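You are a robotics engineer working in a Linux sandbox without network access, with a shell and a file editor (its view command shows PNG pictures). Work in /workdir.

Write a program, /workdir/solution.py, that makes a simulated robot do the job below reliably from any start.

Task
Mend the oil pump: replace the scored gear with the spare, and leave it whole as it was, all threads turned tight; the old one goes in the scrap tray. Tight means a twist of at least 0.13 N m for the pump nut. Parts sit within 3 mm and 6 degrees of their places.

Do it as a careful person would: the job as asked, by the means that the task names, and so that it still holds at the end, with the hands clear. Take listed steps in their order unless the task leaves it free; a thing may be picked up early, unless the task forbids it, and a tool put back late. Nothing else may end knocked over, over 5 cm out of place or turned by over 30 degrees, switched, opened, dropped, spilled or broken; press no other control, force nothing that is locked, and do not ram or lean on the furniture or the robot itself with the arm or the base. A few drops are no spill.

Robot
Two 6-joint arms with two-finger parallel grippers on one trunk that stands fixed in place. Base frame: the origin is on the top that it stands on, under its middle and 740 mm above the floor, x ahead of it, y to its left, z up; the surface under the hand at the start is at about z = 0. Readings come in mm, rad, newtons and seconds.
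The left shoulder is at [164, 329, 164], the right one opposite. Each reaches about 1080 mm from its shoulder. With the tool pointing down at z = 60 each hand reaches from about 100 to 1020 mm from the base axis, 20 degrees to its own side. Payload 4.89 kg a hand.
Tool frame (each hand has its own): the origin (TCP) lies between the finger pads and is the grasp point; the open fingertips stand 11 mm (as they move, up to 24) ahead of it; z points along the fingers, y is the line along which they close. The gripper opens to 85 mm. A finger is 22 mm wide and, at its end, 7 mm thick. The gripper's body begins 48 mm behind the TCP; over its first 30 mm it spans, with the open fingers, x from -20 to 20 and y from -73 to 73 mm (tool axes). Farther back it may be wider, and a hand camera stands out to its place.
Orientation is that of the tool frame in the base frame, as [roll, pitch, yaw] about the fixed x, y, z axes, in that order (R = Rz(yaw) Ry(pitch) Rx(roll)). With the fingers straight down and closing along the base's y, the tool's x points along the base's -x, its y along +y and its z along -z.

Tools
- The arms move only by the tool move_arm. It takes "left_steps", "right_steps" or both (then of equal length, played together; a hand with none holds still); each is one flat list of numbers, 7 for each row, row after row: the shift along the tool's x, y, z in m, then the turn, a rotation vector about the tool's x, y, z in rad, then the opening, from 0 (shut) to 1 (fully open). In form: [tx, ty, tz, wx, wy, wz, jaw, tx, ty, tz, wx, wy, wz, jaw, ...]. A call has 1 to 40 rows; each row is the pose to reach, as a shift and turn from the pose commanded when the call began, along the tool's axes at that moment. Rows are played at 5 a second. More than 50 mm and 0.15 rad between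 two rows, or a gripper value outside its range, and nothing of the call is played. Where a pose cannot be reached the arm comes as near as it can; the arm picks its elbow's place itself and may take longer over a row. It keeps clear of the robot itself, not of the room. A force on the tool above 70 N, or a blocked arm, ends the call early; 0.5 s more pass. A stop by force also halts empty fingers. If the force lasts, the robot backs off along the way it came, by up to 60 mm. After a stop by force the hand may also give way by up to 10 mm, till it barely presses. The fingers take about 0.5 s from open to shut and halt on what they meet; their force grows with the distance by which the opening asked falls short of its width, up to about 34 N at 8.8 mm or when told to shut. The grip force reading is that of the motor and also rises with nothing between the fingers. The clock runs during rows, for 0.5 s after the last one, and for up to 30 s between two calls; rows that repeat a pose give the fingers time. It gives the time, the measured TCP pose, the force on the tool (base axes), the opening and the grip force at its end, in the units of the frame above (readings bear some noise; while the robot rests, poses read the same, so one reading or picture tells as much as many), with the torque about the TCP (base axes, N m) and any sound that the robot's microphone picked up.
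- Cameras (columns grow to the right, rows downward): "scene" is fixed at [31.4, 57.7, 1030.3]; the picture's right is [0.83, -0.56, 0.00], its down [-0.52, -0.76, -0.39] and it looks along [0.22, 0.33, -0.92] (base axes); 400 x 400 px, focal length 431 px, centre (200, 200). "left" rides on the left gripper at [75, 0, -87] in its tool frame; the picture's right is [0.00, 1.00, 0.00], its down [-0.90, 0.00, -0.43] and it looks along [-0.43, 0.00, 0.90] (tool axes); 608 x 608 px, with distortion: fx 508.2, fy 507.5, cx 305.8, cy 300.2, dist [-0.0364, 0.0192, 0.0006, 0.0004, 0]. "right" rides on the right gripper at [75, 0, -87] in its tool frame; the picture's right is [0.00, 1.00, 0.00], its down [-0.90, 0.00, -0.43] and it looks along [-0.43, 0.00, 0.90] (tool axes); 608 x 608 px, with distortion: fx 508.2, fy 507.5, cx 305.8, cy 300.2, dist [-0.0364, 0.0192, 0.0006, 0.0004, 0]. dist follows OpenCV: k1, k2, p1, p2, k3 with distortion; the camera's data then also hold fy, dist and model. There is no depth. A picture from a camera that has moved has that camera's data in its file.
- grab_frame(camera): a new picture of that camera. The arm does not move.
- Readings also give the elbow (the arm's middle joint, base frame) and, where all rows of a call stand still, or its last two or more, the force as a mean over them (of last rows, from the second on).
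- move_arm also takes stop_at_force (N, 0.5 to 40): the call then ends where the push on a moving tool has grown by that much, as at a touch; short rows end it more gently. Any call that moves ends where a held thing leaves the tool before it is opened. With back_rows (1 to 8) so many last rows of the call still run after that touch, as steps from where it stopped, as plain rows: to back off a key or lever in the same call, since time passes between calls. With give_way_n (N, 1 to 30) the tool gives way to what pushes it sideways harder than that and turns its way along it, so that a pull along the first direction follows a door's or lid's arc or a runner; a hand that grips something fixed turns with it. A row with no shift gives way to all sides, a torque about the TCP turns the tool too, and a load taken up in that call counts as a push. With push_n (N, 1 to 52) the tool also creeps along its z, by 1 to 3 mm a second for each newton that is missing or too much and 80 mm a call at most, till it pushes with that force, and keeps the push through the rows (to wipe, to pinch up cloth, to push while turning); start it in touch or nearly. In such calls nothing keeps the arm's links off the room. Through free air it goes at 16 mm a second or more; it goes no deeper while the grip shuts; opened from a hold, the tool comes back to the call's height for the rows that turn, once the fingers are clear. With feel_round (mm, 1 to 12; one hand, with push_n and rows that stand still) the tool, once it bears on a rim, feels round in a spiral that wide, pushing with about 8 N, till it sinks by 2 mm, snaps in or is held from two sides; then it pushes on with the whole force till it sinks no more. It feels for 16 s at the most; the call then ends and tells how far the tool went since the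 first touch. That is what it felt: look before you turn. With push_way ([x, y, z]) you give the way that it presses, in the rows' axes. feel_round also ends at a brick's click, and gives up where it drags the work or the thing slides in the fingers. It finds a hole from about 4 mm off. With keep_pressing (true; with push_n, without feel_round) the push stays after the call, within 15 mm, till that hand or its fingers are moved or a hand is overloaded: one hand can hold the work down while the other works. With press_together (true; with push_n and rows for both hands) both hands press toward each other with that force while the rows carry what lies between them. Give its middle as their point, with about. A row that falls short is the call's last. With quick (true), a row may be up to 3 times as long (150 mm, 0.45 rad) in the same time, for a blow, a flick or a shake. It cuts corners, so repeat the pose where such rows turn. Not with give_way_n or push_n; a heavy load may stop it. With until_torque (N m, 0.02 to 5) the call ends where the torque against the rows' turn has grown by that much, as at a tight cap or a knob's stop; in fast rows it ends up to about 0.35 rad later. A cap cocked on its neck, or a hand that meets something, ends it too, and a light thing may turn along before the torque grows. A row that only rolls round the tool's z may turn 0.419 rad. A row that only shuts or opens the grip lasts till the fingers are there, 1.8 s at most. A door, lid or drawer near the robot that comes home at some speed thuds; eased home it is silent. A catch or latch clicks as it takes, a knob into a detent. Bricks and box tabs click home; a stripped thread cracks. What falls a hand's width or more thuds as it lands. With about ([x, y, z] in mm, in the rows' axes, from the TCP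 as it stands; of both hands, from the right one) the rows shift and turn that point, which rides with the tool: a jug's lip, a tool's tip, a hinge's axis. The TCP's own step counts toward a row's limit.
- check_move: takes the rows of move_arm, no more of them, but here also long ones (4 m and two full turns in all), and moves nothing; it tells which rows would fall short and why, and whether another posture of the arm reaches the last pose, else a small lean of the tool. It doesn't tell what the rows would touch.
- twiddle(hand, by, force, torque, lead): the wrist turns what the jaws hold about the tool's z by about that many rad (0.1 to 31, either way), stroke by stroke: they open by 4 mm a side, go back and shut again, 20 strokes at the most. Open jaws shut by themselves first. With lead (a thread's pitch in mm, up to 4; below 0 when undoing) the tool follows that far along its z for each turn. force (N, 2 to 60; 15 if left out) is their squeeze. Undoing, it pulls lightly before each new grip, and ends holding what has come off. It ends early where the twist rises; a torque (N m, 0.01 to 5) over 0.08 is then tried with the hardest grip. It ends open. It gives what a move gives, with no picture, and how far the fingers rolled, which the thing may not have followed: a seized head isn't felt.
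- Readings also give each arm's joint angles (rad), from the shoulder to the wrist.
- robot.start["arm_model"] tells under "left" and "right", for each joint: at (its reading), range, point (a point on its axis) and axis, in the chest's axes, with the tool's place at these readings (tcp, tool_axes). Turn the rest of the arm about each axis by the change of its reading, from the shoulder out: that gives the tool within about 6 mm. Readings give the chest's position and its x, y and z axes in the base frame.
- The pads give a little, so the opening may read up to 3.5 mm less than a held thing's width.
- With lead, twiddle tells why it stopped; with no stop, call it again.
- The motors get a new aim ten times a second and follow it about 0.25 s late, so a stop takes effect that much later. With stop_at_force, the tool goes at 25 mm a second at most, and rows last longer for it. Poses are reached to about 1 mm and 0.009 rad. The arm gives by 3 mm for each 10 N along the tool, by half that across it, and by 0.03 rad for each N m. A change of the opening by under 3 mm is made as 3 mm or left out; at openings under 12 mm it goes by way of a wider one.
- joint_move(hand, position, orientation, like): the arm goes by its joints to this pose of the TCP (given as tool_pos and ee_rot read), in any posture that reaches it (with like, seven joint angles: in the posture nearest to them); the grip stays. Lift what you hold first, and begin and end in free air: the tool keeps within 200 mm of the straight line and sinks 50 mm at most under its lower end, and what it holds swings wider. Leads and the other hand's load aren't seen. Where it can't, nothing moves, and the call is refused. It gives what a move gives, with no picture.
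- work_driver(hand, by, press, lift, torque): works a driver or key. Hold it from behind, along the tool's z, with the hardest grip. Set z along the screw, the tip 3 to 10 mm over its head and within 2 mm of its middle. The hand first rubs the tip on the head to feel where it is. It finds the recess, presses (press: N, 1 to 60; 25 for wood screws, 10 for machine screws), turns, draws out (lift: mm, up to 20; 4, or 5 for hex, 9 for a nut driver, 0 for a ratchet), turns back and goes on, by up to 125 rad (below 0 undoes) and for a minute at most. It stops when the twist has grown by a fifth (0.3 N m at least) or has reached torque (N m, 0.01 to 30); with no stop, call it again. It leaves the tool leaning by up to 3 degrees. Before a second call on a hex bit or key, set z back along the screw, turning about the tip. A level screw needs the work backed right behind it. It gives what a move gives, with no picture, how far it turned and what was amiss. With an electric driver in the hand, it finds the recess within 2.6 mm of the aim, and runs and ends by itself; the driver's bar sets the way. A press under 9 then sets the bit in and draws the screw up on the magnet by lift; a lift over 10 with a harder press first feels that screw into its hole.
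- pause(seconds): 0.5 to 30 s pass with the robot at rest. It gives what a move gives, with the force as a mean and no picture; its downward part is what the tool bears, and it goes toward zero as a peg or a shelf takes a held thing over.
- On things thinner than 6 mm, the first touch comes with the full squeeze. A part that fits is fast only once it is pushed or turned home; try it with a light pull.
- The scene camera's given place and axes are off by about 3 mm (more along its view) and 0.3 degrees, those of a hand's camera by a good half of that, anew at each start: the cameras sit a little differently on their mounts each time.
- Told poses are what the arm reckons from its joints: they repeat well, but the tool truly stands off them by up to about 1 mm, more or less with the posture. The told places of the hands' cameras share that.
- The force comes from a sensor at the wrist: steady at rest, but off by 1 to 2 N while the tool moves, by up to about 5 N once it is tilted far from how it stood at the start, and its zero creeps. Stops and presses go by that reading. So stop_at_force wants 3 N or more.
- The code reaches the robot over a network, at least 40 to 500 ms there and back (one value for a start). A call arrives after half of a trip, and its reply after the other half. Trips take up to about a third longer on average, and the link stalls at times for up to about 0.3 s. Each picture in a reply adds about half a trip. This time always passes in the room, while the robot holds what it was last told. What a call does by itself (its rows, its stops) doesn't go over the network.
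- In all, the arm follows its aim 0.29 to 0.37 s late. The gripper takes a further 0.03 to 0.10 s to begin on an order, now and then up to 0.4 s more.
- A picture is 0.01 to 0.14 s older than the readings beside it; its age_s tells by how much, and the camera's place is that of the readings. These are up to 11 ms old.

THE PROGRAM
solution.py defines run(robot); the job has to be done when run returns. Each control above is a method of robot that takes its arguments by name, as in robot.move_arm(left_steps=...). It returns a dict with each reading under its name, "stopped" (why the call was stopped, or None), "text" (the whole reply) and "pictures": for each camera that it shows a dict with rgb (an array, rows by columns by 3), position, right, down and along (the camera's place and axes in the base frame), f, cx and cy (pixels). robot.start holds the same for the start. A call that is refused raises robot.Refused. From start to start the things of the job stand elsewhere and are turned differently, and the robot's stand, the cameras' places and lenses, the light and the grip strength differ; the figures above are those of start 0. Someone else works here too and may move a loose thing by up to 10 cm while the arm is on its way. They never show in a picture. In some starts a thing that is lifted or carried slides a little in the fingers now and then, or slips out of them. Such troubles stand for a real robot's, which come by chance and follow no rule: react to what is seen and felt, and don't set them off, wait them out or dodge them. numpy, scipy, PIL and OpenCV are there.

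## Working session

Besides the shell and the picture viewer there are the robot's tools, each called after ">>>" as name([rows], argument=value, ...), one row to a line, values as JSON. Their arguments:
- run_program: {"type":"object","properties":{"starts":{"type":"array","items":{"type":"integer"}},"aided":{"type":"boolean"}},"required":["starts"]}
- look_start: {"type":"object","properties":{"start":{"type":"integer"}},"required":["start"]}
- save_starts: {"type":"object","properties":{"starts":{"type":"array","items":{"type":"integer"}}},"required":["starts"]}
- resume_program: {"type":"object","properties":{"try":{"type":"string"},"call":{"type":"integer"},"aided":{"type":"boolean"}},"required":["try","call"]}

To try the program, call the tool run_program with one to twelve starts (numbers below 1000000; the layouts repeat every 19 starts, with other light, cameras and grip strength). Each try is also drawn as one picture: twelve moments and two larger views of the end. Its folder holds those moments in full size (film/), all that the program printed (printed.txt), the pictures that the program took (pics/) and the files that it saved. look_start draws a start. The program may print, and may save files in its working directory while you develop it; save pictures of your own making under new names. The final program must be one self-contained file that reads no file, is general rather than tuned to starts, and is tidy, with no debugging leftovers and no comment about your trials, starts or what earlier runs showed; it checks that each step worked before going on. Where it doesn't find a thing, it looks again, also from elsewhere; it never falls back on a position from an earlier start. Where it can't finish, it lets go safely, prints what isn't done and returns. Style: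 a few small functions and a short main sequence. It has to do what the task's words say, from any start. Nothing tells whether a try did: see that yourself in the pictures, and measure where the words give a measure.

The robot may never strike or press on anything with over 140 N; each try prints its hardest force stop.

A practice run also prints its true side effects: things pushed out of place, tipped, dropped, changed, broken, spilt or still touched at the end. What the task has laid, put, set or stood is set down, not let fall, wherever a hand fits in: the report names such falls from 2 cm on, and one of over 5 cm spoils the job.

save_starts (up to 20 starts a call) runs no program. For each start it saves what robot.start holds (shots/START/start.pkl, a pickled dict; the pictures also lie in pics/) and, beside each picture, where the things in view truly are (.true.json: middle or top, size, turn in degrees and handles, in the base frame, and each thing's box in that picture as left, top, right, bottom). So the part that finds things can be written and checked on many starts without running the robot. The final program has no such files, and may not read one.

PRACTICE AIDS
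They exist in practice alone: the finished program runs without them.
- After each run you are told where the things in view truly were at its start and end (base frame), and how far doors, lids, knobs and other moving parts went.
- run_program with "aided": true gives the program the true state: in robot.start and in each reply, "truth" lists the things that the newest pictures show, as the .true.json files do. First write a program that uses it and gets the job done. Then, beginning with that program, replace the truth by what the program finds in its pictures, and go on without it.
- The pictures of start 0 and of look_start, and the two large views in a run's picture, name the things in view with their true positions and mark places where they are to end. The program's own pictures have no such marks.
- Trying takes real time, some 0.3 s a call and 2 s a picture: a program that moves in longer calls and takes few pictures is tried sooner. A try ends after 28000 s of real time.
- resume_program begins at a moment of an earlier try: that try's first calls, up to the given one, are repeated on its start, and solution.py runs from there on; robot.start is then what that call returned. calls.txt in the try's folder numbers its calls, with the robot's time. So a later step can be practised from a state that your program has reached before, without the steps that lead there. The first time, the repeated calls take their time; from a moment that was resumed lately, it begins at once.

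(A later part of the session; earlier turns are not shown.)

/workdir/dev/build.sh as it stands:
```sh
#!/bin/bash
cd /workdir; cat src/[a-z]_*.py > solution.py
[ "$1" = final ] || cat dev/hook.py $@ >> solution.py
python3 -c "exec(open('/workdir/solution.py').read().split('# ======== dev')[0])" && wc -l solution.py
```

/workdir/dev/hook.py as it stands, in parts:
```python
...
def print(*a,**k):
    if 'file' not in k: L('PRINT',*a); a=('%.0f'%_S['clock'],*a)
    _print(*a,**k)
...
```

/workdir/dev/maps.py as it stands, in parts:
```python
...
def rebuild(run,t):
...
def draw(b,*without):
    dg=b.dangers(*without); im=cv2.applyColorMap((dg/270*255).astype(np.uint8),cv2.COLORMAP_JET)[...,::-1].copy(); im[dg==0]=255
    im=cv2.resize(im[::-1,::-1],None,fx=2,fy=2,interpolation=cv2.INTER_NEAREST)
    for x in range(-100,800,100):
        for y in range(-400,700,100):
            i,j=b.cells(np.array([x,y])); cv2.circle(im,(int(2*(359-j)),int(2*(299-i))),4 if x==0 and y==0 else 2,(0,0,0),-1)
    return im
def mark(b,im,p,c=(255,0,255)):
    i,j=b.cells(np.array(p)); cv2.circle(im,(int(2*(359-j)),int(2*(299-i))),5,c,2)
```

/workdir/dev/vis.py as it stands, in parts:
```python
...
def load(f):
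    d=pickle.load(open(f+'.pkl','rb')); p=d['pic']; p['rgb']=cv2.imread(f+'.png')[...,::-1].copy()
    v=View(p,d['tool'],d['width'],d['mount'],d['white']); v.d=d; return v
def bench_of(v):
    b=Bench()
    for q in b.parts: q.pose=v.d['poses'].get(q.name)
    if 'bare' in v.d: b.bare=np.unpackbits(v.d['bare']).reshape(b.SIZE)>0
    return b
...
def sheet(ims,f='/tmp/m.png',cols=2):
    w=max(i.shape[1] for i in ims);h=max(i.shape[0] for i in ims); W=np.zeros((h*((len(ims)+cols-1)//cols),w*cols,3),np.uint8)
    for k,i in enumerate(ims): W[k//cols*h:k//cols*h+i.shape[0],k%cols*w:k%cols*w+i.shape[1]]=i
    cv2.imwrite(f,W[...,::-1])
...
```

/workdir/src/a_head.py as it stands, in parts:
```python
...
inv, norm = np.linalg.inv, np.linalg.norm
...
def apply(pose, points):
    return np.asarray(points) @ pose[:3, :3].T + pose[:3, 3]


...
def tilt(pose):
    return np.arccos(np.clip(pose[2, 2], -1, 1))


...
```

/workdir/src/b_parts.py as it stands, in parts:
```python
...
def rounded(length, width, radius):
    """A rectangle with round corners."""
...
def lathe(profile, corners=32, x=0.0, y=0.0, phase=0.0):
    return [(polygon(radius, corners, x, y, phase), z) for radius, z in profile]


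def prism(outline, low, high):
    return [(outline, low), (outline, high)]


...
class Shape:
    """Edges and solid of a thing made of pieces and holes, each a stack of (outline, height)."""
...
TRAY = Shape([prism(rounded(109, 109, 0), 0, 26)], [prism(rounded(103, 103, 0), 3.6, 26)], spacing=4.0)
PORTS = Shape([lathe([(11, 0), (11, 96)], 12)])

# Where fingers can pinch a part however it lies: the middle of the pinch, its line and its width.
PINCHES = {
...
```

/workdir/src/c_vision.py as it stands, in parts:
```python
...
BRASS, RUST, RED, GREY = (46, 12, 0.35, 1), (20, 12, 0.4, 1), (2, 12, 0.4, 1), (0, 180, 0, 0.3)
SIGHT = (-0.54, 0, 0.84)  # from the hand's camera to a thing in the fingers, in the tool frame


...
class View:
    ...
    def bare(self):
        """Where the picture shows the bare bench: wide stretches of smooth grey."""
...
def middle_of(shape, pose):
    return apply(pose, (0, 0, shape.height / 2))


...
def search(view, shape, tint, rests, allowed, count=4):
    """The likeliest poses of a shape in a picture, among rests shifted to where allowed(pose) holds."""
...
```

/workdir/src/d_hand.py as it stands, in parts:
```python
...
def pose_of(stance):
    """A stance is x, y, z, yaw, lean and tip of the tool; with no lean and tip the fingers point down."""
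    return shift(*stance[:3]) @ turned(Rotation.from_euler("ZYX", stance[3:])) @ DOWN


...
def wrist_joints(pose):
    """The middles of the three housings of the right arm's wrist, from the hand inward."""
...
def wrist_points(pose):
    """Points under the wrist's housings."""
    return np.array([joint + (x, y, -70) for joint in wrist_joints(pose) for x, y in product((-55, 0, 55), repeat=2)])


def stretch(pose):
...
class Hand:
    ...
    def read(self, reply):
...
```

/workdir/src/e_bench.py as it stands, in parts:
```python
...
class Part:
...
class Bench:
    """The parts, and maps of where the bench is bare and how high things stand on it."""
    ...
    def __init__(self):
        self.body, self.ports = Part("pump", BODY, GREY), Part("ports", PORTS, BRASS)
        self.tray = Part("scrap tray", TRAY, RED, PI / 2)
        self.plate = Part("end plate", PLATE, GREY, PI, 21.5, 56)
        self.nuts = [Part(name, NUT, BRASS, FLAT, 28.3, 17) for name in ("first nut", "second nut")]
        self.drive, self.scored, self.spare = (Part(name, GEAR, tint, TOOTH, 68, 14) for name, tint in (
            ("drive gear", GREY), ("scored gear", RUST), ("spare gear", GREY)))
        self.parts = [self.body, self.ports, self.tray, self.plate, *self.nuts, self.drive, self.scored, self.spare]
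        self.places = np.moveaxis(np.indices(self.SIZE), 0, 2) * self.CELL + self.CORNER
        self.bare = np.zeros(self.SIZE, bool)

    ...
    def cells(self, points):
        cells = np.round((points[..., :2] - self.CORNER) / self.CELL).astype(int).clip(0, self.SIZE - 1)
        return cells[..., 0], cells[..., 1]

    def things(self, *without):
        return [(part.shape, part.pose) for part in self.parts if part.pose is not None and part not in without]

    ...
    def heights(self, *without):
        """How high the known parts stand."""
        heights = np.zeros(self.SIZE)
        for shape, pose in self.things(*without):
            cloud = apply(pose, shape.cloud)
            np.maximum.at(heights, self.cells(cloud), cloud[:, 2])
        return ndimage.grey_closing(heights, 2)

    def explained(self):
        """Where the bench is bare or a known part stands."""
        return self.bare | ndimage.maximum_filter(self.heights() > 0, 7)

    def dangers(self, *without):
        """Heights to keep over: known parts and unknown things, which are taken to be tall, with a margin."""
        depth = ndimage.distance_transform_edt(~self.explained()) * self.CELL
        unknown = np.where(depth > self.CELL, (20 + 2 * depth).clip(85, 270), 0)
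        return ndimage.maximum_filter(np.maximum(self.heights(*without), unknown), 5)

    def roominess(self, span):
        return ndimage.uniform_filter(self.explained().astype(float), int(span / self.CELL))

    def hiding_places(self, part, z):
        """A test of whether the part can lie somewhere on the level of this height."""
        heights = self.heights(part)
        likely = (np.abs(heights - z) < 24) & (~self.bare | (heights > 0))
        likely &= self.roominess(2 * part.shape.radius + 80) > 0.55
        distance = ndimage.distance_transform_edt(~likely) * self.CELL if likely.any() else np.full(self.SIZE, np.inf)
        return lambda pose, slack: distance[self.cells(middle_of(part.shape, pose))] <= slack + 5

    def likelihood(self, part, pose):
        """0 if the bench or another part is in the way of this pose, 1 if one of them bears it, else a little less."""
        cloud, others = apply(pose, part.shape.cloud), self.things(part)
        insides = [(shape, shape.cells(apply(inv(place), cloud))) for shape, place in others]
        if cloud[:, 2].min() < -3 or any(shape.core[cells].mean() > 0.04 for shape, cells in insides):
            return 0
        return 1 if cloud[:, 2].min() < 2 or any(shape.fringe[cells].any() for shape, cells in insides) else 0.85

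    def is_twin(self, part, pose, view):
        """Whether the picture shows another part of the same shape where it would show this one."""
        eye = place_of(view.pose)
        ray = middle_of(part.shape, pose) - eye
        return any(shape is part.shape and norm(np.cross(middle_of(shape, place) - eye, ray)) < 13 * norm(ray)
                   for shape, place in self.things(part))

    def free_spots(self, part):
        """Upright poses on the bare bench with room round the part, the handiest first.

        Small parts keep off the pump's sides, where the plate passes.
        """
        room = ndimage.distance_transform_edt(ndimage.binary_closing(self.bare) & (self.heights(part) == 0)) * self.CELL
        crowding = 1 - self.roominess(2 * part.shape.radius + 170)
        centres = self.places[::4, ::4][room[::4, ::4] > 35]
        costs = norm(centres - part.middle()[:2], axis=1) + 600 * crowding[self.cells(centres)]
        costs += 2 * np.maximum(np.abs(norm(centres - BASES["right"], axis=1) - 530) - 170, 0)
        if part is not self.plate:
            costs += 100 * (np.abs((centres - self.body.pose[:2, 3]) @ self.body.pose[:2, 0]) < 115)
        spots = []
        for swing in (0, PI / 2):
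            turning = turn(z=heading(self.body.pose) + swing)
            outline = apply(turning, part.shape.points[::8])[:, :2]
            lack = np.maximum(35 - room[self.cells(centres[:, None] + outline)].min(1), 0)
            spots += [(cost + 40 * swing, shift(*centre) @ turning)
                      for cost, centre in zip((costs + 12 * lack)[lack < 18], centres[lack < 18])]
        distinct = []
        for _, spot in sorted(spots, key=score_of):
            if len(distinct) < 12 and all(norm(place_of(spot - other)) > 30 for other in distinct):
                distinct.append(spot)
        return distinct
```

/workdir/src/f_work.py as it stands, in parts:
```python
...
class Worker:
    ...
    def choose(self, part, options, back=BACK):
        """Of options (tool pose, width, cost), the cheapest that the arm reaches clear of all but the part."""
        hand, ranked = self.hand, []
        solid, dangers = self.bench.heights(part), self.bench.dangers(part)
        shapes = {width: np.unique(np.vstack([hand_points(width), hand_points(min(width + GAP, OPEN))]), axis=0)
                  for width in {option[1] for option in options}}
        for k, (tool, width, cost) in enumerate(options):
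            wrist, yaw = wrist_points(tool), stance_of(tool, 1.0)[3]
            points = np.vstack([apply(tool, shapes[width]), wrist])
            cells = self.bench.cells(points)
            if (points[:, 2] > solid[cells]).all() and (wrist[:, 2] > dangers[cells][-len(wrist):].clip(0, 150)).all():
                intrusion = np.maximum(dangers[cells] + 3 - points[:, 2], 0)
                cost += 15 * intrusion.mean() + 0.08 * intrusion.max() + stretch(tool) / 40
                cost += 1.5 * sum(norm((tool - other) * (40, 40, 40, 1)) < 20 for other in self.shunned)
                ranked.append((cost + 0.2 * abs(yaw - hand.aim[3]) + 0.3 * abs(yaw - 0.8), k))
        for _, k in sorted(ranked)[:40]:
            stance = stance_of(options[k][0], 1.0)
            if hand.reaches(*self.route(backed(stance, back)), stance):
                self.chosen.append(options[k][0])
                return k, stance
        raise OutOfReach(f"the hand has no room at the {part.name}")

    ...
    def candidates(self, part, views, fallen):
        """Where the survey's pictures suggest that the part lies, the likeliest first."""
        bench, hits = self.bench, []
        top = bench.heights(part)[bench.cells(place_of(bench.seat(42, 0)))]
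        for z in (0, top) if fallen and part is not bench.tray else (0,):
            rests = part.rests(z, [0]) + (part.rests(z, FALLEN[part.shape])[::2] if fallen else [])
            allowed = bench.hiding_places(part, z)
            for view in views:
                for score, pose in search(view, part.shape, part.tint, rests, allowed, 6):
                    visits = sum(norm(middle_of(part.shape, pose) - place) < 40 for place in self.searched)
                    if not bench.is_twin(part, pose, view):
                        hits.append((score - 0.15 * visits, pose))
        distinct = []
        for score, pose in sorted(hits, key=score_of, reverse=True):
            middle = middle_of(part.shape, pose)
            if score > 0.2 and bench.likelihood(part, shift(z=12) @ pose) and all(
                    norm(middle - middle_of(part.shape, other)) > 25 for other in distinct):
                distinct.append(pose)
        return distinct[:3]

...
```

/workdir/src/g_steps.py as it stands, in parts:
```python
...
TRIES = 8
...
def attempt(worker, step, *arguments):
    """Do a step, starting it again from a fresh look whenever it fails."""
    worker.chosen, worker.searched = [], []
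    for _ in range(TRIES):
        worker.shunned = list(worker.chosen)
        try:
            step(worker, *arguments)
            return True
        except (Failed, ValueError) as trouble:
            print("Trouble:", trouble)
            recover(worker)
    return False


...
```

```bash
cd /workdir; grep -E "^ *83[2-7]\.[0-9] #46[3-9]" runs/032_start26/log.txt | cut -c1-420; cat > /tmp/a.py <<'E'
exec(open('/workdir/dev/maps.py').read())
d='/workdir/runs/032_start26/'
n=[re.search(r'look (v\d+)',l).group(1) for l in open(d+'log.txt') if 'look v' in l and float(l.split()[0])<830][-1]
b=bench_of(load(d+n)); im=draw(b)
for st in ([166.8,163.8,45.1,1.34,-0.85,0],[161.67,163.44,26.25,1.54,-0.9,0]):
    p=pose_of(np.array(st)); print(np.round(wrist_joints(p)))
    for j in wrist_joints(p): mark(b,im,j[:2])
    w=wrist_points(p); print(np.c_[w.round(),b.dangers()[b.cells(w)]][18:])
sheet([im],cols=1)
E
OMP_NUM_THREADS=1 python3 /tmp/a.py; ls runs/032_start26 | grep -v "^v"; grep -E "^46[2-7]" runs/032_start26/calls.txt | cut -c1-200
```

```text
 832.7 #464        move 30  (166.8 163.8 45.1) y1.34 w 39.1 F (-1.5 0.2 1.0) Tz -0.14 stopped in row 30 (right hand): the arm was blocked; the commanded pose is now the measured one the right forearm leant on something, up to 29 N stops so far: 1
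 832.7 #464 PRINT Trouble: the arm was stopped in row 30 (right hand): the arm was blocked; the commanded pose is now the measured one
 832.7 #465     choose 132 (161.67 163.44 26.25 1.54 -0.90 0.00) w 39.1 cost 13.4 cpu 0.1
 833.8 #466        move 1 {'stop_at_force': 20} (166.4 164.1 45.7) y1.34 w 39.1 F (-1.3 0.9 0.2) Tz -0.11  the right forearm leant on something, up to 7 N stops so far: 1
 834.9 #467        move 2  (162.8 165.2 43.7) y1.35 w 39.1 F (-0.8 0.7 0.0) Tz -0.07 stopped in row 2 (right hand): the arm was blocked (forearm on something outside); the commanded pose is now t the right forearm leant on something, up to 48 N hardest press of base, trunk or arm so far: 42 N stops so far: 2
 836.1 #468        move 8 {'stop_at_force': 5} (161.8 167.1 45.1) y1.35 w 39.1 F (-1.3 0.2 0.4) Tz -0.11 stopped in row 4 (right hand): the arm was blocked (forearm on something outside); the commanded pose is now t the right forearm leant on something, up to 78 N hardest press of base, trunk or arm so far: 76 N stops so far: 3
 837.4 #469        move 2  (161.8 167.1 45.2) y1.36 w 56.0 F (-1.1 0.0 1.9) Tz -0.1  the right forearm leant on something, up to 17 N hardest press of base, trunk or arm so far: 76 N stops so far: 3
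[[ 125.  -13.  205.]
 [  94.  -73.  131.]
 [ 206. -132.  131.]]
[[ 151.         -187.           61.            0.        ]
 [ 151.         -132.           61.            0.        ]
 [ 151.          -77.           61.            0.        ]
 [ 206.         -187.           61.            0.        ]
 [ 206.         -132.           61.            0.        ]
 [ 206.          -77.           61.           12.39127182]
 [ 261.         -187.           61.           85.        ]
 [ 261.         -132.           61.            0.        ]
 [ 261.          -77.           61.            0.        ]]
[[ 156.  -26.  177.]
 [ 119.  -83.  103.]
 [ 226. -152.  103.]]
[[ 171. -207.   33.    0.]
 [ 171. -152.   33.    0.]
 [ 171.  -97.   33.    0.]
 [ 226. -207.   33.    0.]
 [ 226. -152.   33.    0.]
 [ 226.  -97.   33.    0.]
 [ 281. -207.   33.    0.]
 [ 281. -152.   33.    0.]
 [ 281.  -97.   33.    0.]]
calls.txt
film
film.png
log.txt
pics
printed.txt
solution.py
462 824.0 s check_move
463 826.1 s move_arm
464 832.7 s move_arm
465 832.9 s check_move
466 833.8 s move_arm
467 834.9 s move_arm
```

View /tmp/m.png

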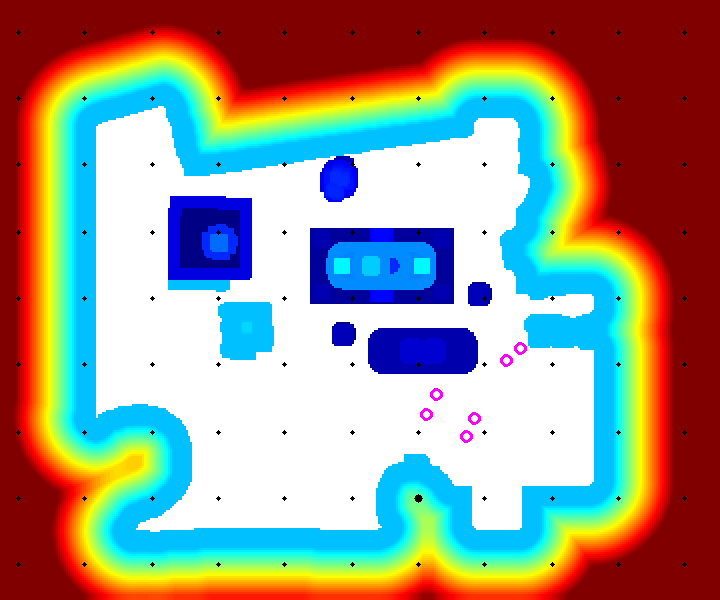

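```bash
cd /workdir; cp -r src /tmp/src_032; mkdir -p /tmp/new; cp src/* /tmp/new/; cat > /tmp/a.py <<'E'
exec(open('/workdir/dev/maps.py').read())
def gap(b,m): return ndimage.distance_transform_edt(~m)*b.CELL
def explained2(b,R=110,core=80,slack=30):
    known=b.bare | ndimage.maximum_filter(b.heights()>0,7)
    wide=gap(b,known)>core
    return known & (gap(b,gap(b,wide)>core+R)<R+slack)
ims=[]
cases=[('032_start5','v107'),('032_start5','v003'),('032_start26','v030'),('032_start4','v060'),('032_start9','v003'),('032_start10','v040'),('032_start12','v008'),('032_start13','v045'),('032_start16','v004'),('032_start20','v040'),('032_start21','v050'),('032_start22','v050')]
for r,n in cases:
    v=load('/workdir/runs/%s/%s'%(r,n)); b=bench_of(v)
    if not b.bare.any(): b=bench_of(load('/workdir/runs/%s/v004'%r))
    e=b.explained(); e2=explained2(b)
    im=np.zeros((*b.SIZE,3),np.uint8); im[e]=(255,60,60); im[e2]=255; im[b.heights()>0]//=2
    ims.append(cv2.resize(im[::-1,::-1],None,fx=1.3,fy=1.3,interpolation=cv2.INTER_NEAREST))
sheet(ims,cols=4)
E
OMP_NUM_THREADS=1 python3 /tmp/a.py; cat /tmp/t25.out
```

```text
128
```

View /tmp/m.png

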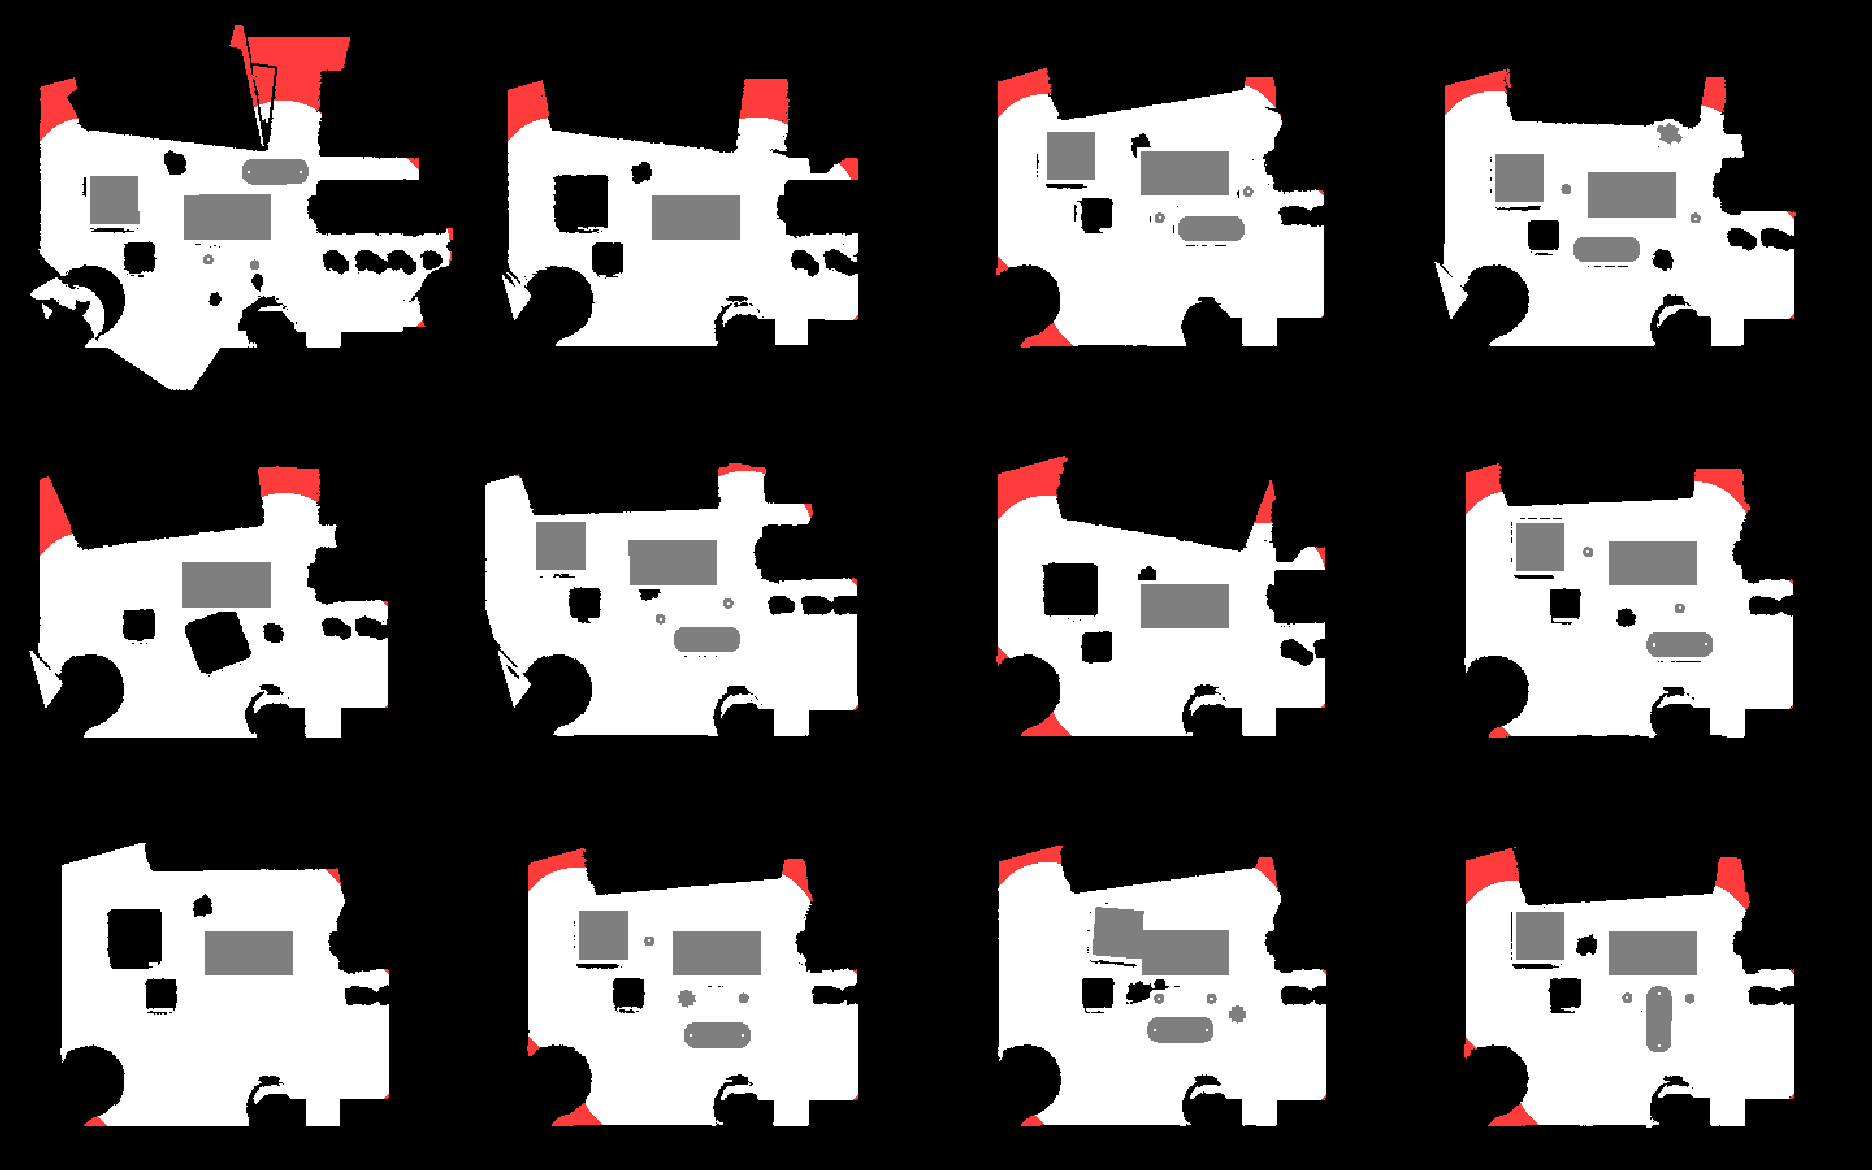

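```bash
cd /workdir; cat > /tmp/a.py <<'E'
exec(open('/workdir/dev/maps.py').read())
def gap(b,m): return ndimage.distance_transform_edt(~m)*b.CELL
def explained2(b,R=135,core=80,slack=0):
    known=b.bare | ndimage.maximum_filter(b.heights()>0,7)
    wide=gap(b,known)>core
    return known, known & (gap(b,gap(b,wide)>core+R)<R+slack)
res=[]
for d in sorted(glob.glob('/workdir/runs/029*')+glob.glob('/workdir/runs/032*')):
    last=None
    for f in sorted(glob.glob(d+'/v*.pkl')):
        q=pickle.load(open(f,'rb'))
        if 'bare' not in q or not q['bare'].any(): continue
        if last is not None and (last==q['bare']).all(): continue
        last=q['bare']; b=Bench(); b.bare=np.unpackbits(last).reshape(b.SIZE)>0
        for p in b.parts: p.pose=q['poses'].get(p.name)
        e,e2=explained2(b); cut=e&~e2
        H=b.heights()>0
        res.append((round(float(gap(b,cut)[H].min())) if H.any() and cut.any() else 999,round(cut.sum()/e.sum(),2),f,e,e2,H))
print(len(res)); res.sort(key=lambda r:r[0]); print([r[:3] for r in res[:8]]); r2=sorted(res,key=lambda r:-r[1]); print([r[:3] for r in r2[:6]])
ims=[]
for _,_,f,e,e2,H in res[:12:2]+r2[:12:2]:
    im=np.zeros((300,360,3),np.uint8); im[e]=(255,60,60); im[e2]=255; im[H]//=2
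    ims.append(im[::-1,::-1])
sheet(ims,cols=4)
E
OMP_NUM_THREADS=1 python3 /tmp/a.py; cat /tmp/t25.out
```

```text
211
[(18, np.float64(0.05), '/workdir/runs/032_start10/v062.pkl'), (18, np.float64(0.05), '/workdir/runs/032_start10/v100.pkl'), (18, np.float64(0.11), '/workdir/runs/032_start22/v058.pkl'), (21, np.float64(0.13), '/workdir/runs/029_start41/v052.pkl'), (21, np.float64(0.07), '/workdir/runs/032_start10/v048.pkl'), (21, np.float64(0.11), '/workdir/runs/032_start22/v068.pkl'), (27, np.float64(0.13), '/workdir/runs/029_start34/v037.pkl'), (36, np.float64(0.11), '/workdir/runs/029_start40/v037.pkl')]
[(61, np.float64(0.19), '/workdir/runs/032_start5/v167.pkl'), (67, np.float64(0.19), '/workdir/runs/032_start5/v150.pkl'), (78, np.float64(0.19), '/workdir/runs/032_start5/v122.pkl'), (78, np.float64(0.18), '/workdir/runs/032_start5/v113.pkl'), (60, np.float64(0.17), '/workdir/runs/032_start5/v205.pkl'), (61, np.float64(0.17), '/workdir/runs/032_start5/v176.pkl')]
128
```

View /tmp/m.png

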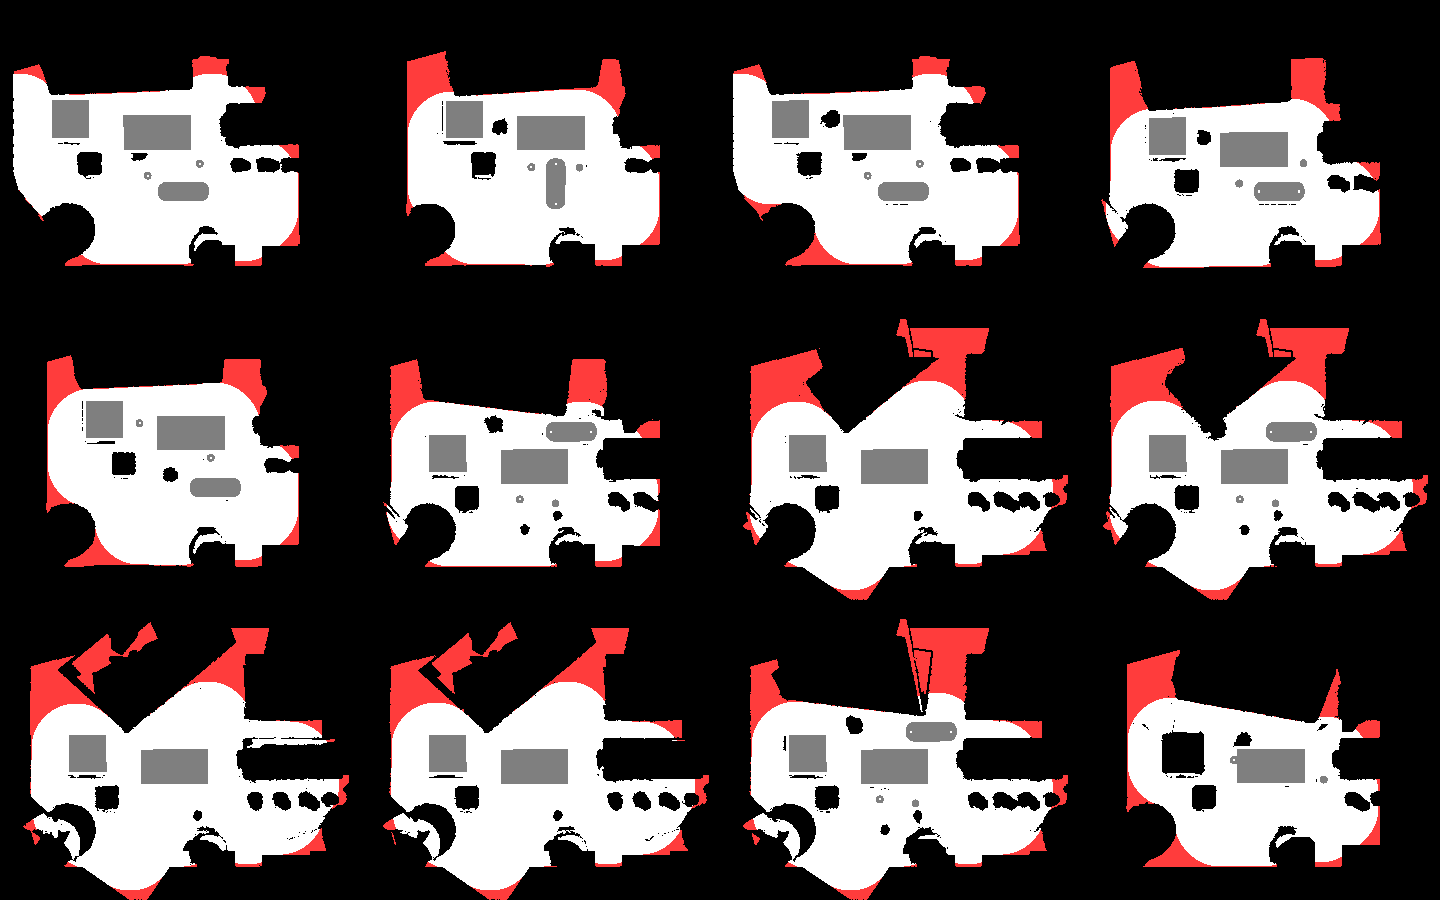

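```bash
cd /workdir; cat > /tmp/a.py <<'E'
exec(open('/workdir/dev/maps.py').read())
def gap(b,m): return ndimage.distance_transform_edt(~m)*b.CELL
def filt(b,known,R=135,core=80,slack=6):
    wide=gap(b,known)>core
    return known & (gap(b,gap(b,wide)>core+R)<R+slack)
for d in sorted(glob.glob('/workdir/runs/029*')):
    f=sorted(glob.glob(d+'/v*.pkl'))[-1]; q=pickle.load(open(f,'rb'))
    if 'bare' not in q: continue
    b=Bench(); b.bare=np.unpackbits(q['bare']).reshape(b.SIZE)>0
    for p in b.parts: p.pose=q['poses'].get(p.name)
    c=b.tray.pose[:2,3]; k=b.explained()|(np.abs(b.places-c).max(2)<75); out=[]
    for o in ((0,0),(0,100),(20,80),(-70,70),(-100,0)):
        kk=k&(np.abs(b.places-c-o).max(2)>60); cell=b.cells(c+o)
        out.append('%.2f/%.2f'%tuple(ndimage.uniform_filter(m.astype(float),78)[cell] for m in (kk,filt(b,kk))))
    print(d[-2:],c.round(),*out)
E
OMP_NUM_THREADS=1 python3 /tmp/a.py; cat /tmp/t25.out
```

```text
31 [290. 314.] 0.70/0.70 0.55/0.54 0.64/0.62 0.57/0.53 0.58/0.58
32 [390. 315.] 0.63/0.61 0.52/0.43 0.54/0.42 0.65/0.64 0.68/0.68
33 [389. 314.] 0.69/0.69 0.55/0.51 0.62/0.55 0.65/0.65 0.68/0.68
34 [340. 365.] 0.58/0.55 0.50/0.40 0.53/0.39 0.65/0.63 0.65/0.65
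35 [391. 314.] 0.71/0.71 0.55/0.55 0.64/0.63 0.64/0.64 0.69/0.69
36 [373. 248.] 0.69/0.69 0.69/0.69 0.69/0.68 0.67/0.67 0.74/0.74
37 [374. 226.] 0.69/0.69 0.69/0.69 0.70/0.70 0.69/0.69 0.69/0.69
38 [339. 365.] 0.71/0.71 0.55/0.51 0.60/0.52 0.64/0.64 0.67/0.67
39 [391. 314.] 0.65/0.65 0.54/0.48 0.60/0.49 0.64/0.64 0.66/0.66
40 [398. 212.] 0.66/0.66 0.68/0.67 0.64/0.61 0.66/0.66 0.64/0.64
41 [390. 318.] 0.57/0.53 0.50/0.39 0.54/0.38 0.64/0.63 0.66/0.66
42 [340. 365.] 0.70/0.70 0.54/0.53 0.63/0.59 0.64/0.64 0.66/0.66
128
```

```bash
cd /workdir; python3 - <<'E'
import re
def sub(f,a,b):
    s=open(f).read(); assert s.count(a)==1,(f,a,s.count(a)); open(f,'w').write(s.replace(a,b))
e='/tmp/new/e_bench.py'
sub(e,'''        """Where the bench is bare or a known part stands."""
        return self.bare | ndimage.maximum_filter(self.heights() > 0, 7)
''','''        """Where the bench is bare or a known part stands, except in the alleys between big unknown things."""
        known = self.bare | ndimage.maximum_filter(self.heights() > 0, 7)
        cores = self.distance_to(~known == 0) > 80
        return known & (self.distance_to(self.distance_to(cores) > 215) < 141)
'''.replace('~known == 0','known'))
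sub(e,'''    def things(self, *without):''','''    def distance_to(self, region):
        return ndimage.distance_transform_edt(~region) * self.CELL if region.any() else np.full(self.SIZE, np.inf)

    def things(self, *without):''')
sub(e,"depth = ndimage.distance_transform_edt(~self.explained()) * self.CELL","depth = self.distance_to(self.explained())")
sub(e,'''        likely &= self.roominess(2 * part.shape.radius + 80) > 0.55
        distance = ndimage.distance_transform_edt(~likely) * self.CELL if likely.any() else np.full(self.SIZE, np.inf)
''','''        likely &= self.roominess(2 * part.shape.radius + 80) > (0.35 if part is self.tray else 0.55)
        distance = self.distance_to(likely)
''')
sub(e,"room = ndimage.distance_transform_edt(ndimage.binary_closing(self.bare) & (self.heights(part) == 0)) * self.CELL",
      "room = self.distance_to(~ndimage.binary_closing(self.bare) | (self.heights(part) > 0))")
d='/tmp/new/d_hand.py'
sub(d,'''    """Points under the wrist's housings."""
    return np.array([joint + (x, y, -70) for joint in wrist_joints(pose) for x, y in product((-55, 0, 55), repeat=2)])
''','''    """Points under the wrist's housings."""
    under = np.array([(x, y, -70) for x, y in product(np.linspace(-55, 55, 5), repeat=2)])
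    return np.vstack([joint + under for joint in wrist_joints(pose)])
''')
g='/tmp/new/g_steps.py'
sub(g,'''    worker.chosen, worker.searched = [], []
    for _ in range(TRIES):
        worker.shunned = list(worker.chosen)
        try:''','''    worker.chosen, worker.shunned, worker.searched = [], [], []
    for _ in range(TRIES):
        try:''')
sub(g,'''            print("Trouble:", trouble)
''','''            print("Trouble:", trouble)
            worker.shunned = list(worker.chosen)
''')
E
sleep 500; cat /tmp/t25.out
```

```text
128
```

```bash
cd /workdir; python3 - <<'E'
def sub(f,a,b):
    s=open(f).read(); assert s.count(a)==1,(f,a,s.count(a)); open(f,'w').write(s.replace(a,b))
sub('/tmp/new/b_parts.py','''PORTS = Shape([lathe([(11, 0), (11, 96)], 12)])
''','''PORTS = Shape([lathe([(11, 0), (11, 96)], 12)])
TRUNK = Shape([lathe([(48, 0), (48, 60)], 12), prism(rounded(150, 84, 0), 60, 102)], spacing=8.0)
''')
sub('/tmp/new/e_bench.py','''        self.parts = [self.body, self.ports, self.tray, self.plate, *self.nuts, self.drive, self.scored, self.spare]
''','''        self.parts = [Part("trunk", TRUNK, GREY, pose=np.eye(4)), self.body, self.ports, self.tray, self.plate,
                      *self.nuts, self.drive, self.scored, self.spare]
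''')
sub('/tmp/new/f_work.py','''                cost += 1.5 * sum(''','''                cost += 2 * (norm(apply(tool, CAMERA)[:2]) < 80)  # the trunk would block the view
                cost += 1.5 * sum(''')
sub('/tmp/new/c_vision.py','''SIGHT = (-0.54, 0, 0.84)  # from the hand's camera to a thing in the fingers, in the tool frame
''','''# In the tool frame: the hand's camera, and the way from there to a thing in the fingers.
CAMERA, SIGHT = (75, 0, -87), (-0.54, 0, 0.84)
''')
E
sleep 540; cat /tmp/t25.out
```

```text
128
```

```bash
for i in $(seq 56); do pgrep -f t25.py >/dev/null || break; sleep 10; done; cat /tmp/t25.out
```

```text
128
127
```

```bash
cd /workdir; cat > /tmp/b.py <<'E'
import glob,pickle
for f_ in sorted(glob.glob('/tmp/new/[a-z]_*.py')): exec(open(f_).read())
ev=pickle.load(open('/tmp/cands.pkl','rb')); rows=[]
for e in ev:
    b=Bench(); b.bare=np.unpackbits(e['bare']).reshape(b.SIZE)>0
    for q in b.parts[1:]: q.pose=e['poses'].get(q.name)
    part=[p for p in b.parts if p.name==e['name']][0]; H=b.heights(part); ex=b.explained(); 
    un=~ex; lab,n=ndimage.label(ndimage.binary_opening(un)); area=np.bincount(lab.ravel())*9.0; area[0]=0
    dep=b.distance_to(ex); room=b.roominess(2*part.shape.radius+80)
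    hits=[]
    for s,p,z,k in e['hits']:
        m=middle_of(part.shape,p); c=b.cells(m)
        true=any(norm(m[:2]-np.array(t)[:2])<25 for t in e['T'])
        cl=b.cells(apply(p,part.shape.points))
        hits.append(dict(s=s,m=m,true=true,z=z,k=k,known=H[c]>0,un=un[cl].mean(),area=area[lab[c]],room=room[c],tilt=tilt(p)))
    rows.append((e['d'][-11:],e['t'],e['name'],e['T'],hits))
pickle.dump(rows,open('/tmp/rows.pkl','wb'))
E
OMP_NUM_THREADS=1 python3 /tmp/b.py; cat > /tmp/c.py <<'E'
import pickle,numpy as np
from numpy.linalg import norm
rows=pickle.load(open('/tmp/rows.pkl','rb'))
def rank(hits,f):
    d=[]
    for h in sorted(hits,key=f,reverse=True):
        if f(h)>0.2 and h['room']>0.5 and all(norm(h['m']-o['m'])>25 for o in d): d.append(h)
    r=[k for k,h in enumerate(d) if h['true']]
    return r[0] if r else 99
fs={'base':lambda h:h['s'],'un.1':lambda h:h['s']+.1*h['un'],'un.2':lambda h:h['s']+.2*h['un'],'known.1':lambda h:h['s']-.1*h['known'],
 'blob.15':lambda h:h['s']+.15*(0<h['area']<3500 and h['z']==0),'blob.3':lambda h:h['s']+.3*(0<h['area']<3500 and h['z']==0),
 'room':lambda h:h['s']+.15*h['un']+.4*(h['room']-.9)}
for n,f in fs.items():
    r=np.array([rank(x[4],f) for x in rows]); print(n,[(r==k).sum() for k in range(3)],((r>2)&(r<99)).sum(),(r==99).sum())
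for x in rows:
    r=rank(x[4],fs['base'])
    if r>1:
        t=[h for h in x[4] if h['true']]; t=max(t,key=lambda h:h['s']) if t else None
        print(x[0],x[1],x[2][:6],r,rank(x[4],fs['blob.15']),list(x[3].items())[:2],t and 's%.2f un%.2f a%d kn%d rm%.2f'%(t['s'],t['un'],t['area'],t['known'],t['room']),'top %.2f'%max([h['s'] for h in x[4]],default=0))
E
python3 /tmp/c.py | sed 's/np.int64//g; s/\.0,/,/g'
```

```text
base [(92), (10), (1)] 1 23
un.1 [(87), (8), (6)] 3 23
un.2 [(84), (9), (3)] 8 23
known.1 [(87), (8), (4)] 5 23
blob.15 [(92), (11), (1)] 0 23
blob.3 [(93), (9), (2)] 0 23
room [(99), (5), (0)] 3 20
/032_start5 1236.1 spare  5 0 [((376, 221, 22.0), 124)] s0.31 un0.99 a2205 kn0 rm0.76 top 0.38
/032_start5 2218.3 second 2 2 [((106, 34, 8.0), 0)] s0.65 un1.00 a693 kn0 rm0.93 top 0.73
023_start14 568.7 scored 99 99 [((349, 38, 77.0), 32)] s0.17 un0.00 a0 kn1 rm1.00 top 0.30
023_start14 811.8 scored 99 99 [((349, 38, 77.0), 32)] s0.18 un0.00 a0 kn1 rm1.00 top 0.29
023_start14 1096.3 scored 99 99 [((349, 38, 77.0), 32)] s0.19 un0.00 a0 kn1 rm1.00 top 0.29
023_start18 512.2 scored 99 99 [((552, -80, 22.0), 55)] None top 0.30
023_start18 615.0 scored 99 99 [((552, -80, 22.0), 55)] None top 0.31
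023_start18 724.2 scored 99 99 [((552, -80, 22.0), 55)] None top 0.30
023_start18 757.4 scored 99 99 [((552, -80, 22.0), 55)] None top 0.30
023_start18 858.1 scored 99 99 [((552, -80, 22.0), 55)] None top 0.31
023_start18 963.1 scored 99 99 [((552, -80, 22.0), 55)] None top 0.29
023_start18 1003.7 scored 99 99 [((552, -80, 22.0), 55)] None top 0.30
023_start18 1099.8 scored 99 99 [((552, -80, 22.0), 55)] None top 0.31
023_start18 1176.6 scored 99 99 [((552, -80, 22.0), 55)] None top 0.30
023_start18 1208.0 scored 99 99 [((552, -80, 22.0), 55)] None top 0.29
023_start18 1302.1 scored 99 99 [((552, -80, 22.0), 55)] None top 0.28
023_start18 1396.7 scored 99 99 [((552, -80, 22.0), 55)] None top 0.29
023_start18 1434.3 scored 99 99 [((552, -80, 22.0), 55)] None top 0.29
023_start18 1517.6 scored 99 99 [((552, -80, 22.0), 55)] None top 0.31
023_start18 1628.4 scored 99 99 [((552, -80, 22.0), 55)] s0.19 un0.99 a570402 kn0 rm0.48 top 0.29
023_start18 1661.5 scored 99 99 [((552, -80, 22.0), 55)] s0.18 un0.99 a569493 kn0 rm0.45 top 0.30
023_start18 1745.9 scored 99 99 [((552, -80, 22.0), 55)] None top 0.30
023_start18 1835.5 scored 99 99 [((552, -80, 22.0), 55)] s0.18 un0.97 a566919 kn0 rm0.43 top 0.29
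023_start18 1875.4 scored 99 99 [((552, -80, 22.0), 55)] None top 0.29
023_start18 1981.5 scored 99 99 [((552, -80, 22.0), 55)] None top 0.30
```

```bash
cd /workdir; sed -i "s/un=un\[cl\].mean(),/un=un[cl].mean(),un2=UN2[c],/; s/^    hits=\[\]/    hits=[]; UN2=1-b.roominess(1.4*part.shape.radius)/" /tmp/b.py; OMP_NUM_THREADS=1 python3 /tmp/b.py; cat > /tmp/d.py <<'E'
exec(open('/tmp/c.py').read().split("fs=")[0])
rows=[x for x in rows if x[0] not in ('023_start18',)]
for a in (0,.1,.15,.2,.3):
  for c in (.3,.4,.6,.9):
    f=lambda h:h['s']+a*h['un2']+c*(h['room']-.9)
    r=np.array([rank(x[4],f) for x in rows]); print(a,c,[int((r==k).sum()) for k in range(3)],((r>2)&(r<99)).sum(),(r==99).sum(),end=' | ')
  print()
E
python3 /tmp/d.py; ls runs | grep -E "^02[4-8]"; for r in runs/02[4-8]*; do grep -h CAND $r/log.txt | cut -c1-150 | tail -2; done
```

```text
0 0.3 [91, 9, 1] 3 2 | 0 0.4 [86, 14, 0] 6 0 | 0 0.6 [77, 18, 1] 10 0 | 0 0.9 [66, 23, 1] 12 4 | 
0.1 0.3 [97, 5, 0] 2 2 | 0.1 0.4 [97, 5, 0] 4 0 | 0.1 0.6 [93, 9, 0] 4 0 | 0.1 0.9 [81, 16, 0] 9 0 | 
0.15 0.3 [95, 4, 4] 1 2 | 0.15 0.4 [98, 5, 0] 3 0 | 0.15 0.6 [98, 4, 3] 1 0 | 0.15 0.9 [88, 11, 0] 7 0 | 
0.2 0.3 [92, 4, 5] 3 2 | 0.2 0.4 [92, 5, 6] 3 0 | 0.2 0.6 [98, 5, 0] 3 0 | 0.2 0.9 [93, 9, 0] 4 0 | 
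0.3 0.3 [91, 2, 2] 9 2 | 0.3 0.4 [92, 2, 1] 11 0 | 0.3 0.6 [93, 3, 6] 4 0 | 0.3 0.9 [99, 4, 0] 3 0 | 
024_start1
025_start1
026_start1
027_start17
028_start1
 791.7 #332   CAND end plate (71.9 143.1 0.0|-11.6 0.0) (345.6 53.5 69.0|-87.1 0.0) (148.1 131.4 -0.0|-11.6 0.0) cpu 6.2
 834.6 #360   CAND end plate (119.9 230.7 -0.0|-11.6 0.0) (345.5 54.1 69.0|-87.1 0.0) (150.4 228.3 0.0|-5.8 0.0) cpu 6.0
 371.4 #19   CAND end plate (272.3 43.0 -0.0|87.1 0.0) (347.0 54.7 69.0|-87.1 0.0) (347.0 96.3 69.0|-87.1 0.0) cpu 6.2
 372.8 #19   CAND end plate (273.3 43.2 0.0|-87.1 0.0) (346.1 52.5 69.0|-87.1 0.0) (333.9 95.5 69.0|-75.5 0.0) cpu 6.5
 221.2 #19   CAND first nut (311.4 -5.6 15.1|-156.0 180.0) (249.6 -225.5 -0.0|-30.0 0.0) (389.2 48.5 92.9|-0.0 98.5) cpu 2.9
 375.4 #19   CAND end plate (273.3 40.5 0.0|87.1 0.0) (348.3 55.0 69.0|-87.1 0.0) (334.0 96.0 69.0|-75.5 0.0) cpu 7.2
```

```bash
cd /workdir; python3 - <<'E'
def sub(f,a,b):
    s=open(f).read(); assert s.count(a)==1,(f,a,s.count(a)); open(f,'w').write(s.replace(a,b))
sub('/tmp/new/e_bench.py','''    def likelihood(self, part, pose):''','''    def promise(self, part):
        """A map of what speaks for the part being there: something unknown of its size, out in the open."""
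        radius = part.shape.radius
        return 0.5 * (self.roominess(2 * radius + 80) - 0.9) + 0.15 * (1 - self.roominess(1.4 * radius))

    def likelihood(self, part, pose):''')
sub('/tmp/new/f_work.py','''        bench, hits = self.bench, []
''','''        bench, hits, promise = self.bench, [], self.bench.promise(part)
''')
sub('/tmp/new/f_work.py','''                    visits = sum(norm(middle_of(part.shape, pose) - place) < 40 for place in self.searched)
                    if not bench.is_twin(part, pose, view):
                        hits.append((score - 0.15 * visits, pose))
''','''                    middle = middle_of(part.shape, pose)
                    visits = sum(norm(middle - place) < 40 for place in self.searched)
                    if not bench.is_twin(part, pose, view):
                        hits.append((score + promise[bench.cells(middle)] - 0.15 * visits, pose))
''')
E
cp /tmp/new/*.py src/; cat dev/resume.py; dev/key.sh 023_start18 380 520; grep -E "^(2[5-9][0-9]) " runs/023_start18/calls.txt | tr '\n' ';' | cut -c1-900; grep -h "CAND scrap" runs/029*/log.txt runs/032*/log.txt | wc -l
```

```text
# usage: resume.py RUN CALL FIRSTSTEP [LASTSTEP]  -> dev/eR.py with the state known at the first picture after CALL
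import sys,re,pickle,base64,zlib
run,call,first=sys.argv[1],int(sys.argv[2]),int(sys.argv[3]); last=int((sys.argv+[9])[4])
for l in open(f'/workdir/runs/{run}/log.txt'):
    m=re.search(r'#(\d+) +look (v\d+)',l)
    if m and int(m.group(1))>call: break
d=pickle.load(open(f'/workdir/runs/{run}/{m.group(2)}.pkl','rb'))
s={'mount':d['mount'].tolist(),'white':d['white'].tolist(),'poses':{k:None if v is None else v.tolist() for k,v in d['poses'].items()},'bare':base64.b64encode(zlib.compress(d['bare'].tobytes())).decode()}
open('/workdir/dev/eR.py','w').write(f'''
import base64,zlib
STATE={s!r}
def _run(robot):
    w=Worker(robot); b=w.bench; w.hand.mount=np.array(STATE['mount']); w.hand.white=np.array(STATE['white']); w.hand.jaw=w.hand.width
    for q in b.parts: q.pose=None if STATE['poses'][q.name] is None else np.array(STATE['poses'][q.name])
    b.bare=np.unpackbits(np.frombuffer(zlib.decompress(base64.b64decode(STATE['bare'])),np.uint8)).reshape(b.SIZE)>0
    a,c=b.nuts
    for st in [(locate_pump,),(set_aside,a),(set_aside,c),(set_aside,b.plate),(tell_gears,),(scrap,),(fit_spare,),(fit_plate,),(fasten,a,-STUD_X),(fasten,c,STUD_X)][{first}:{last}+1]:
        ok=attempt(w,*st); print(st[0].__name__,ok)
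        if not ok: break
    w.hand.go(raised(w.hand.aim,320))
''')
 387.6 #235 PICK second nut (282.7 -88.5 0.0|-30.1 0.0) T pump nut (282 -89 8) yaw -30.0 tilt 0 d=(0.7 0.5 -0.5) w 16.8
 390.2 #237 STEP set_aside end plate
 401.3 #246 INSPECT end plate True (351.1 55.5 70.8|-89.8 0.0) T pump end plate (350 55 81) yaw -90.0 tilt 0 d=(1.1 0.5 0.6)
 411.4 #252 PICK end plate (351.0 55.6 70.8|-90.0 0.0) T pump end plate (350 55 81) yaw -90.0 tilt 0 d=(1.0 0.6 0.6) w 56.1
 421.5 #257 PUT (198.5 6.2 0.1|-90.0 0.1) short -0.1
 424.0 #259 STEP tell_gears
 426.3 #261 STEP scrap
 437.4 #271 CAND scrap tray (373.7 228.9 -0.0|16.9 0.0) (267.6 206.7 0.0|16.9 0.0)
 445.4 #276 INSPECT scrap tray True (375.4 226.2 0.0|18.7 0.0) T scrap tray (374 226 13) yaw -161.0 tilt 0 d=(1.4 0.2 -0.0)
 450.1 #281 INSPECT scored gear True (350.5 38.8 30.3|-108.0 0.0) T scored gear (350 39 59) yaw -72.0 tilt 0 d=(0.5 -0.2 0.3)
 459.1 #287 PICK scored gear (351.5 38.9 30.3|-108.1 0.0) T scored gear (350 39 59) yaw -72.0 tilt 0 d=(1.5 -0.1 0.3) w 13.5
 465.3 #290 PRINT INJECTED drop of scored gear at (360.4 129.3 115.4|-113.1 0.2)
 465.3 #290 PRINT Trouble: the scored gear slipped out of the fingers
 470.3 #296 INSPECT scrap tray True (375.4 226.3 0.0|18.8 0.0) T scrap tray (374 226 13) yaw -161.0 tilt 0 d=(1.4 0.3 0.0)
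 474.9 #301 INSPECT scored gear False (351.5 38.9 30.3|-108.1 0.0) T drive gear (350 71 52) yaw -92.0 tilt 0 d=(1.5 -32.1 7.3)
 512.2 #311 CAND scored gear (261.8 248.5 -0.0|0.0 0.0) (248.0 300.3 18.7|-0.0 90.0) (273.5 300.5 18.7|-0.0 90.0)
250 406.2 s move_arm;251 409.4 s move_arm;252 411.4 s move_arm;253 411.5 s check_move;254 414.1 s move_arm;255 418.2 s move_arm;256 419.4 s move_arm;257 421.5 s move_arm;258 422.8 s move_arm;259 424.0 s move_arm;260 426.3 s move_arm;261 426.4 s grab_frame;262 427.6 s move_arm;263 427.7 s check_move;264 431.9 s move_arm;265 431.9 s grab_frame;266 432.1 s check_move;267 434.0 s move_arm;268 434.1 s grab_frame;269 434.3 s check_move;270 437.4 s move_arm;271 437.5 s grab_frame;272 439.1 s check_move;273 443.6 s move_arm;274 443.7 s grab_frame;275 445.4 s move_arm;276 445.4 s grab_frame;277 446.0 s check_move;278 448.4 s move_arm;279 448.5 s grab_frame;280 450.1 s move_arm;281 450.1 s grab_frame;282 450.7 s check_move;283 453.5 s move_arm;284 453.5 s grab_frame;285 454.7 s move_arm;286 457.8 s move_arm;287 459.1 s move_arm;288 459.3 s check_move;289 463.0 s move_arm;290 465.3 s move_arm;291 4
24
```

```bash
cd /workdir; python3 - <<'E'
s=open('dev/resume.py').read()
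s=s.replace("s={'mount'","""if 'bare' not in d:
    t_=float(l.split()[0]); exec(open('/workdir/dev/maps.py').read()); d['bare']=np.packbits(rebuild(run,t_).bare)
s={'mount'""",1).replace("for q in b.parts: q.pose=None if","for q in b.parts[1:]: q.pose=None if")
open('dev/resume.py','w').write(s)
E
python3 dev/resume.py 023_start18 291 5 5; dev/build.sh dev/eR.py
```

```text
1474 solution.py
```

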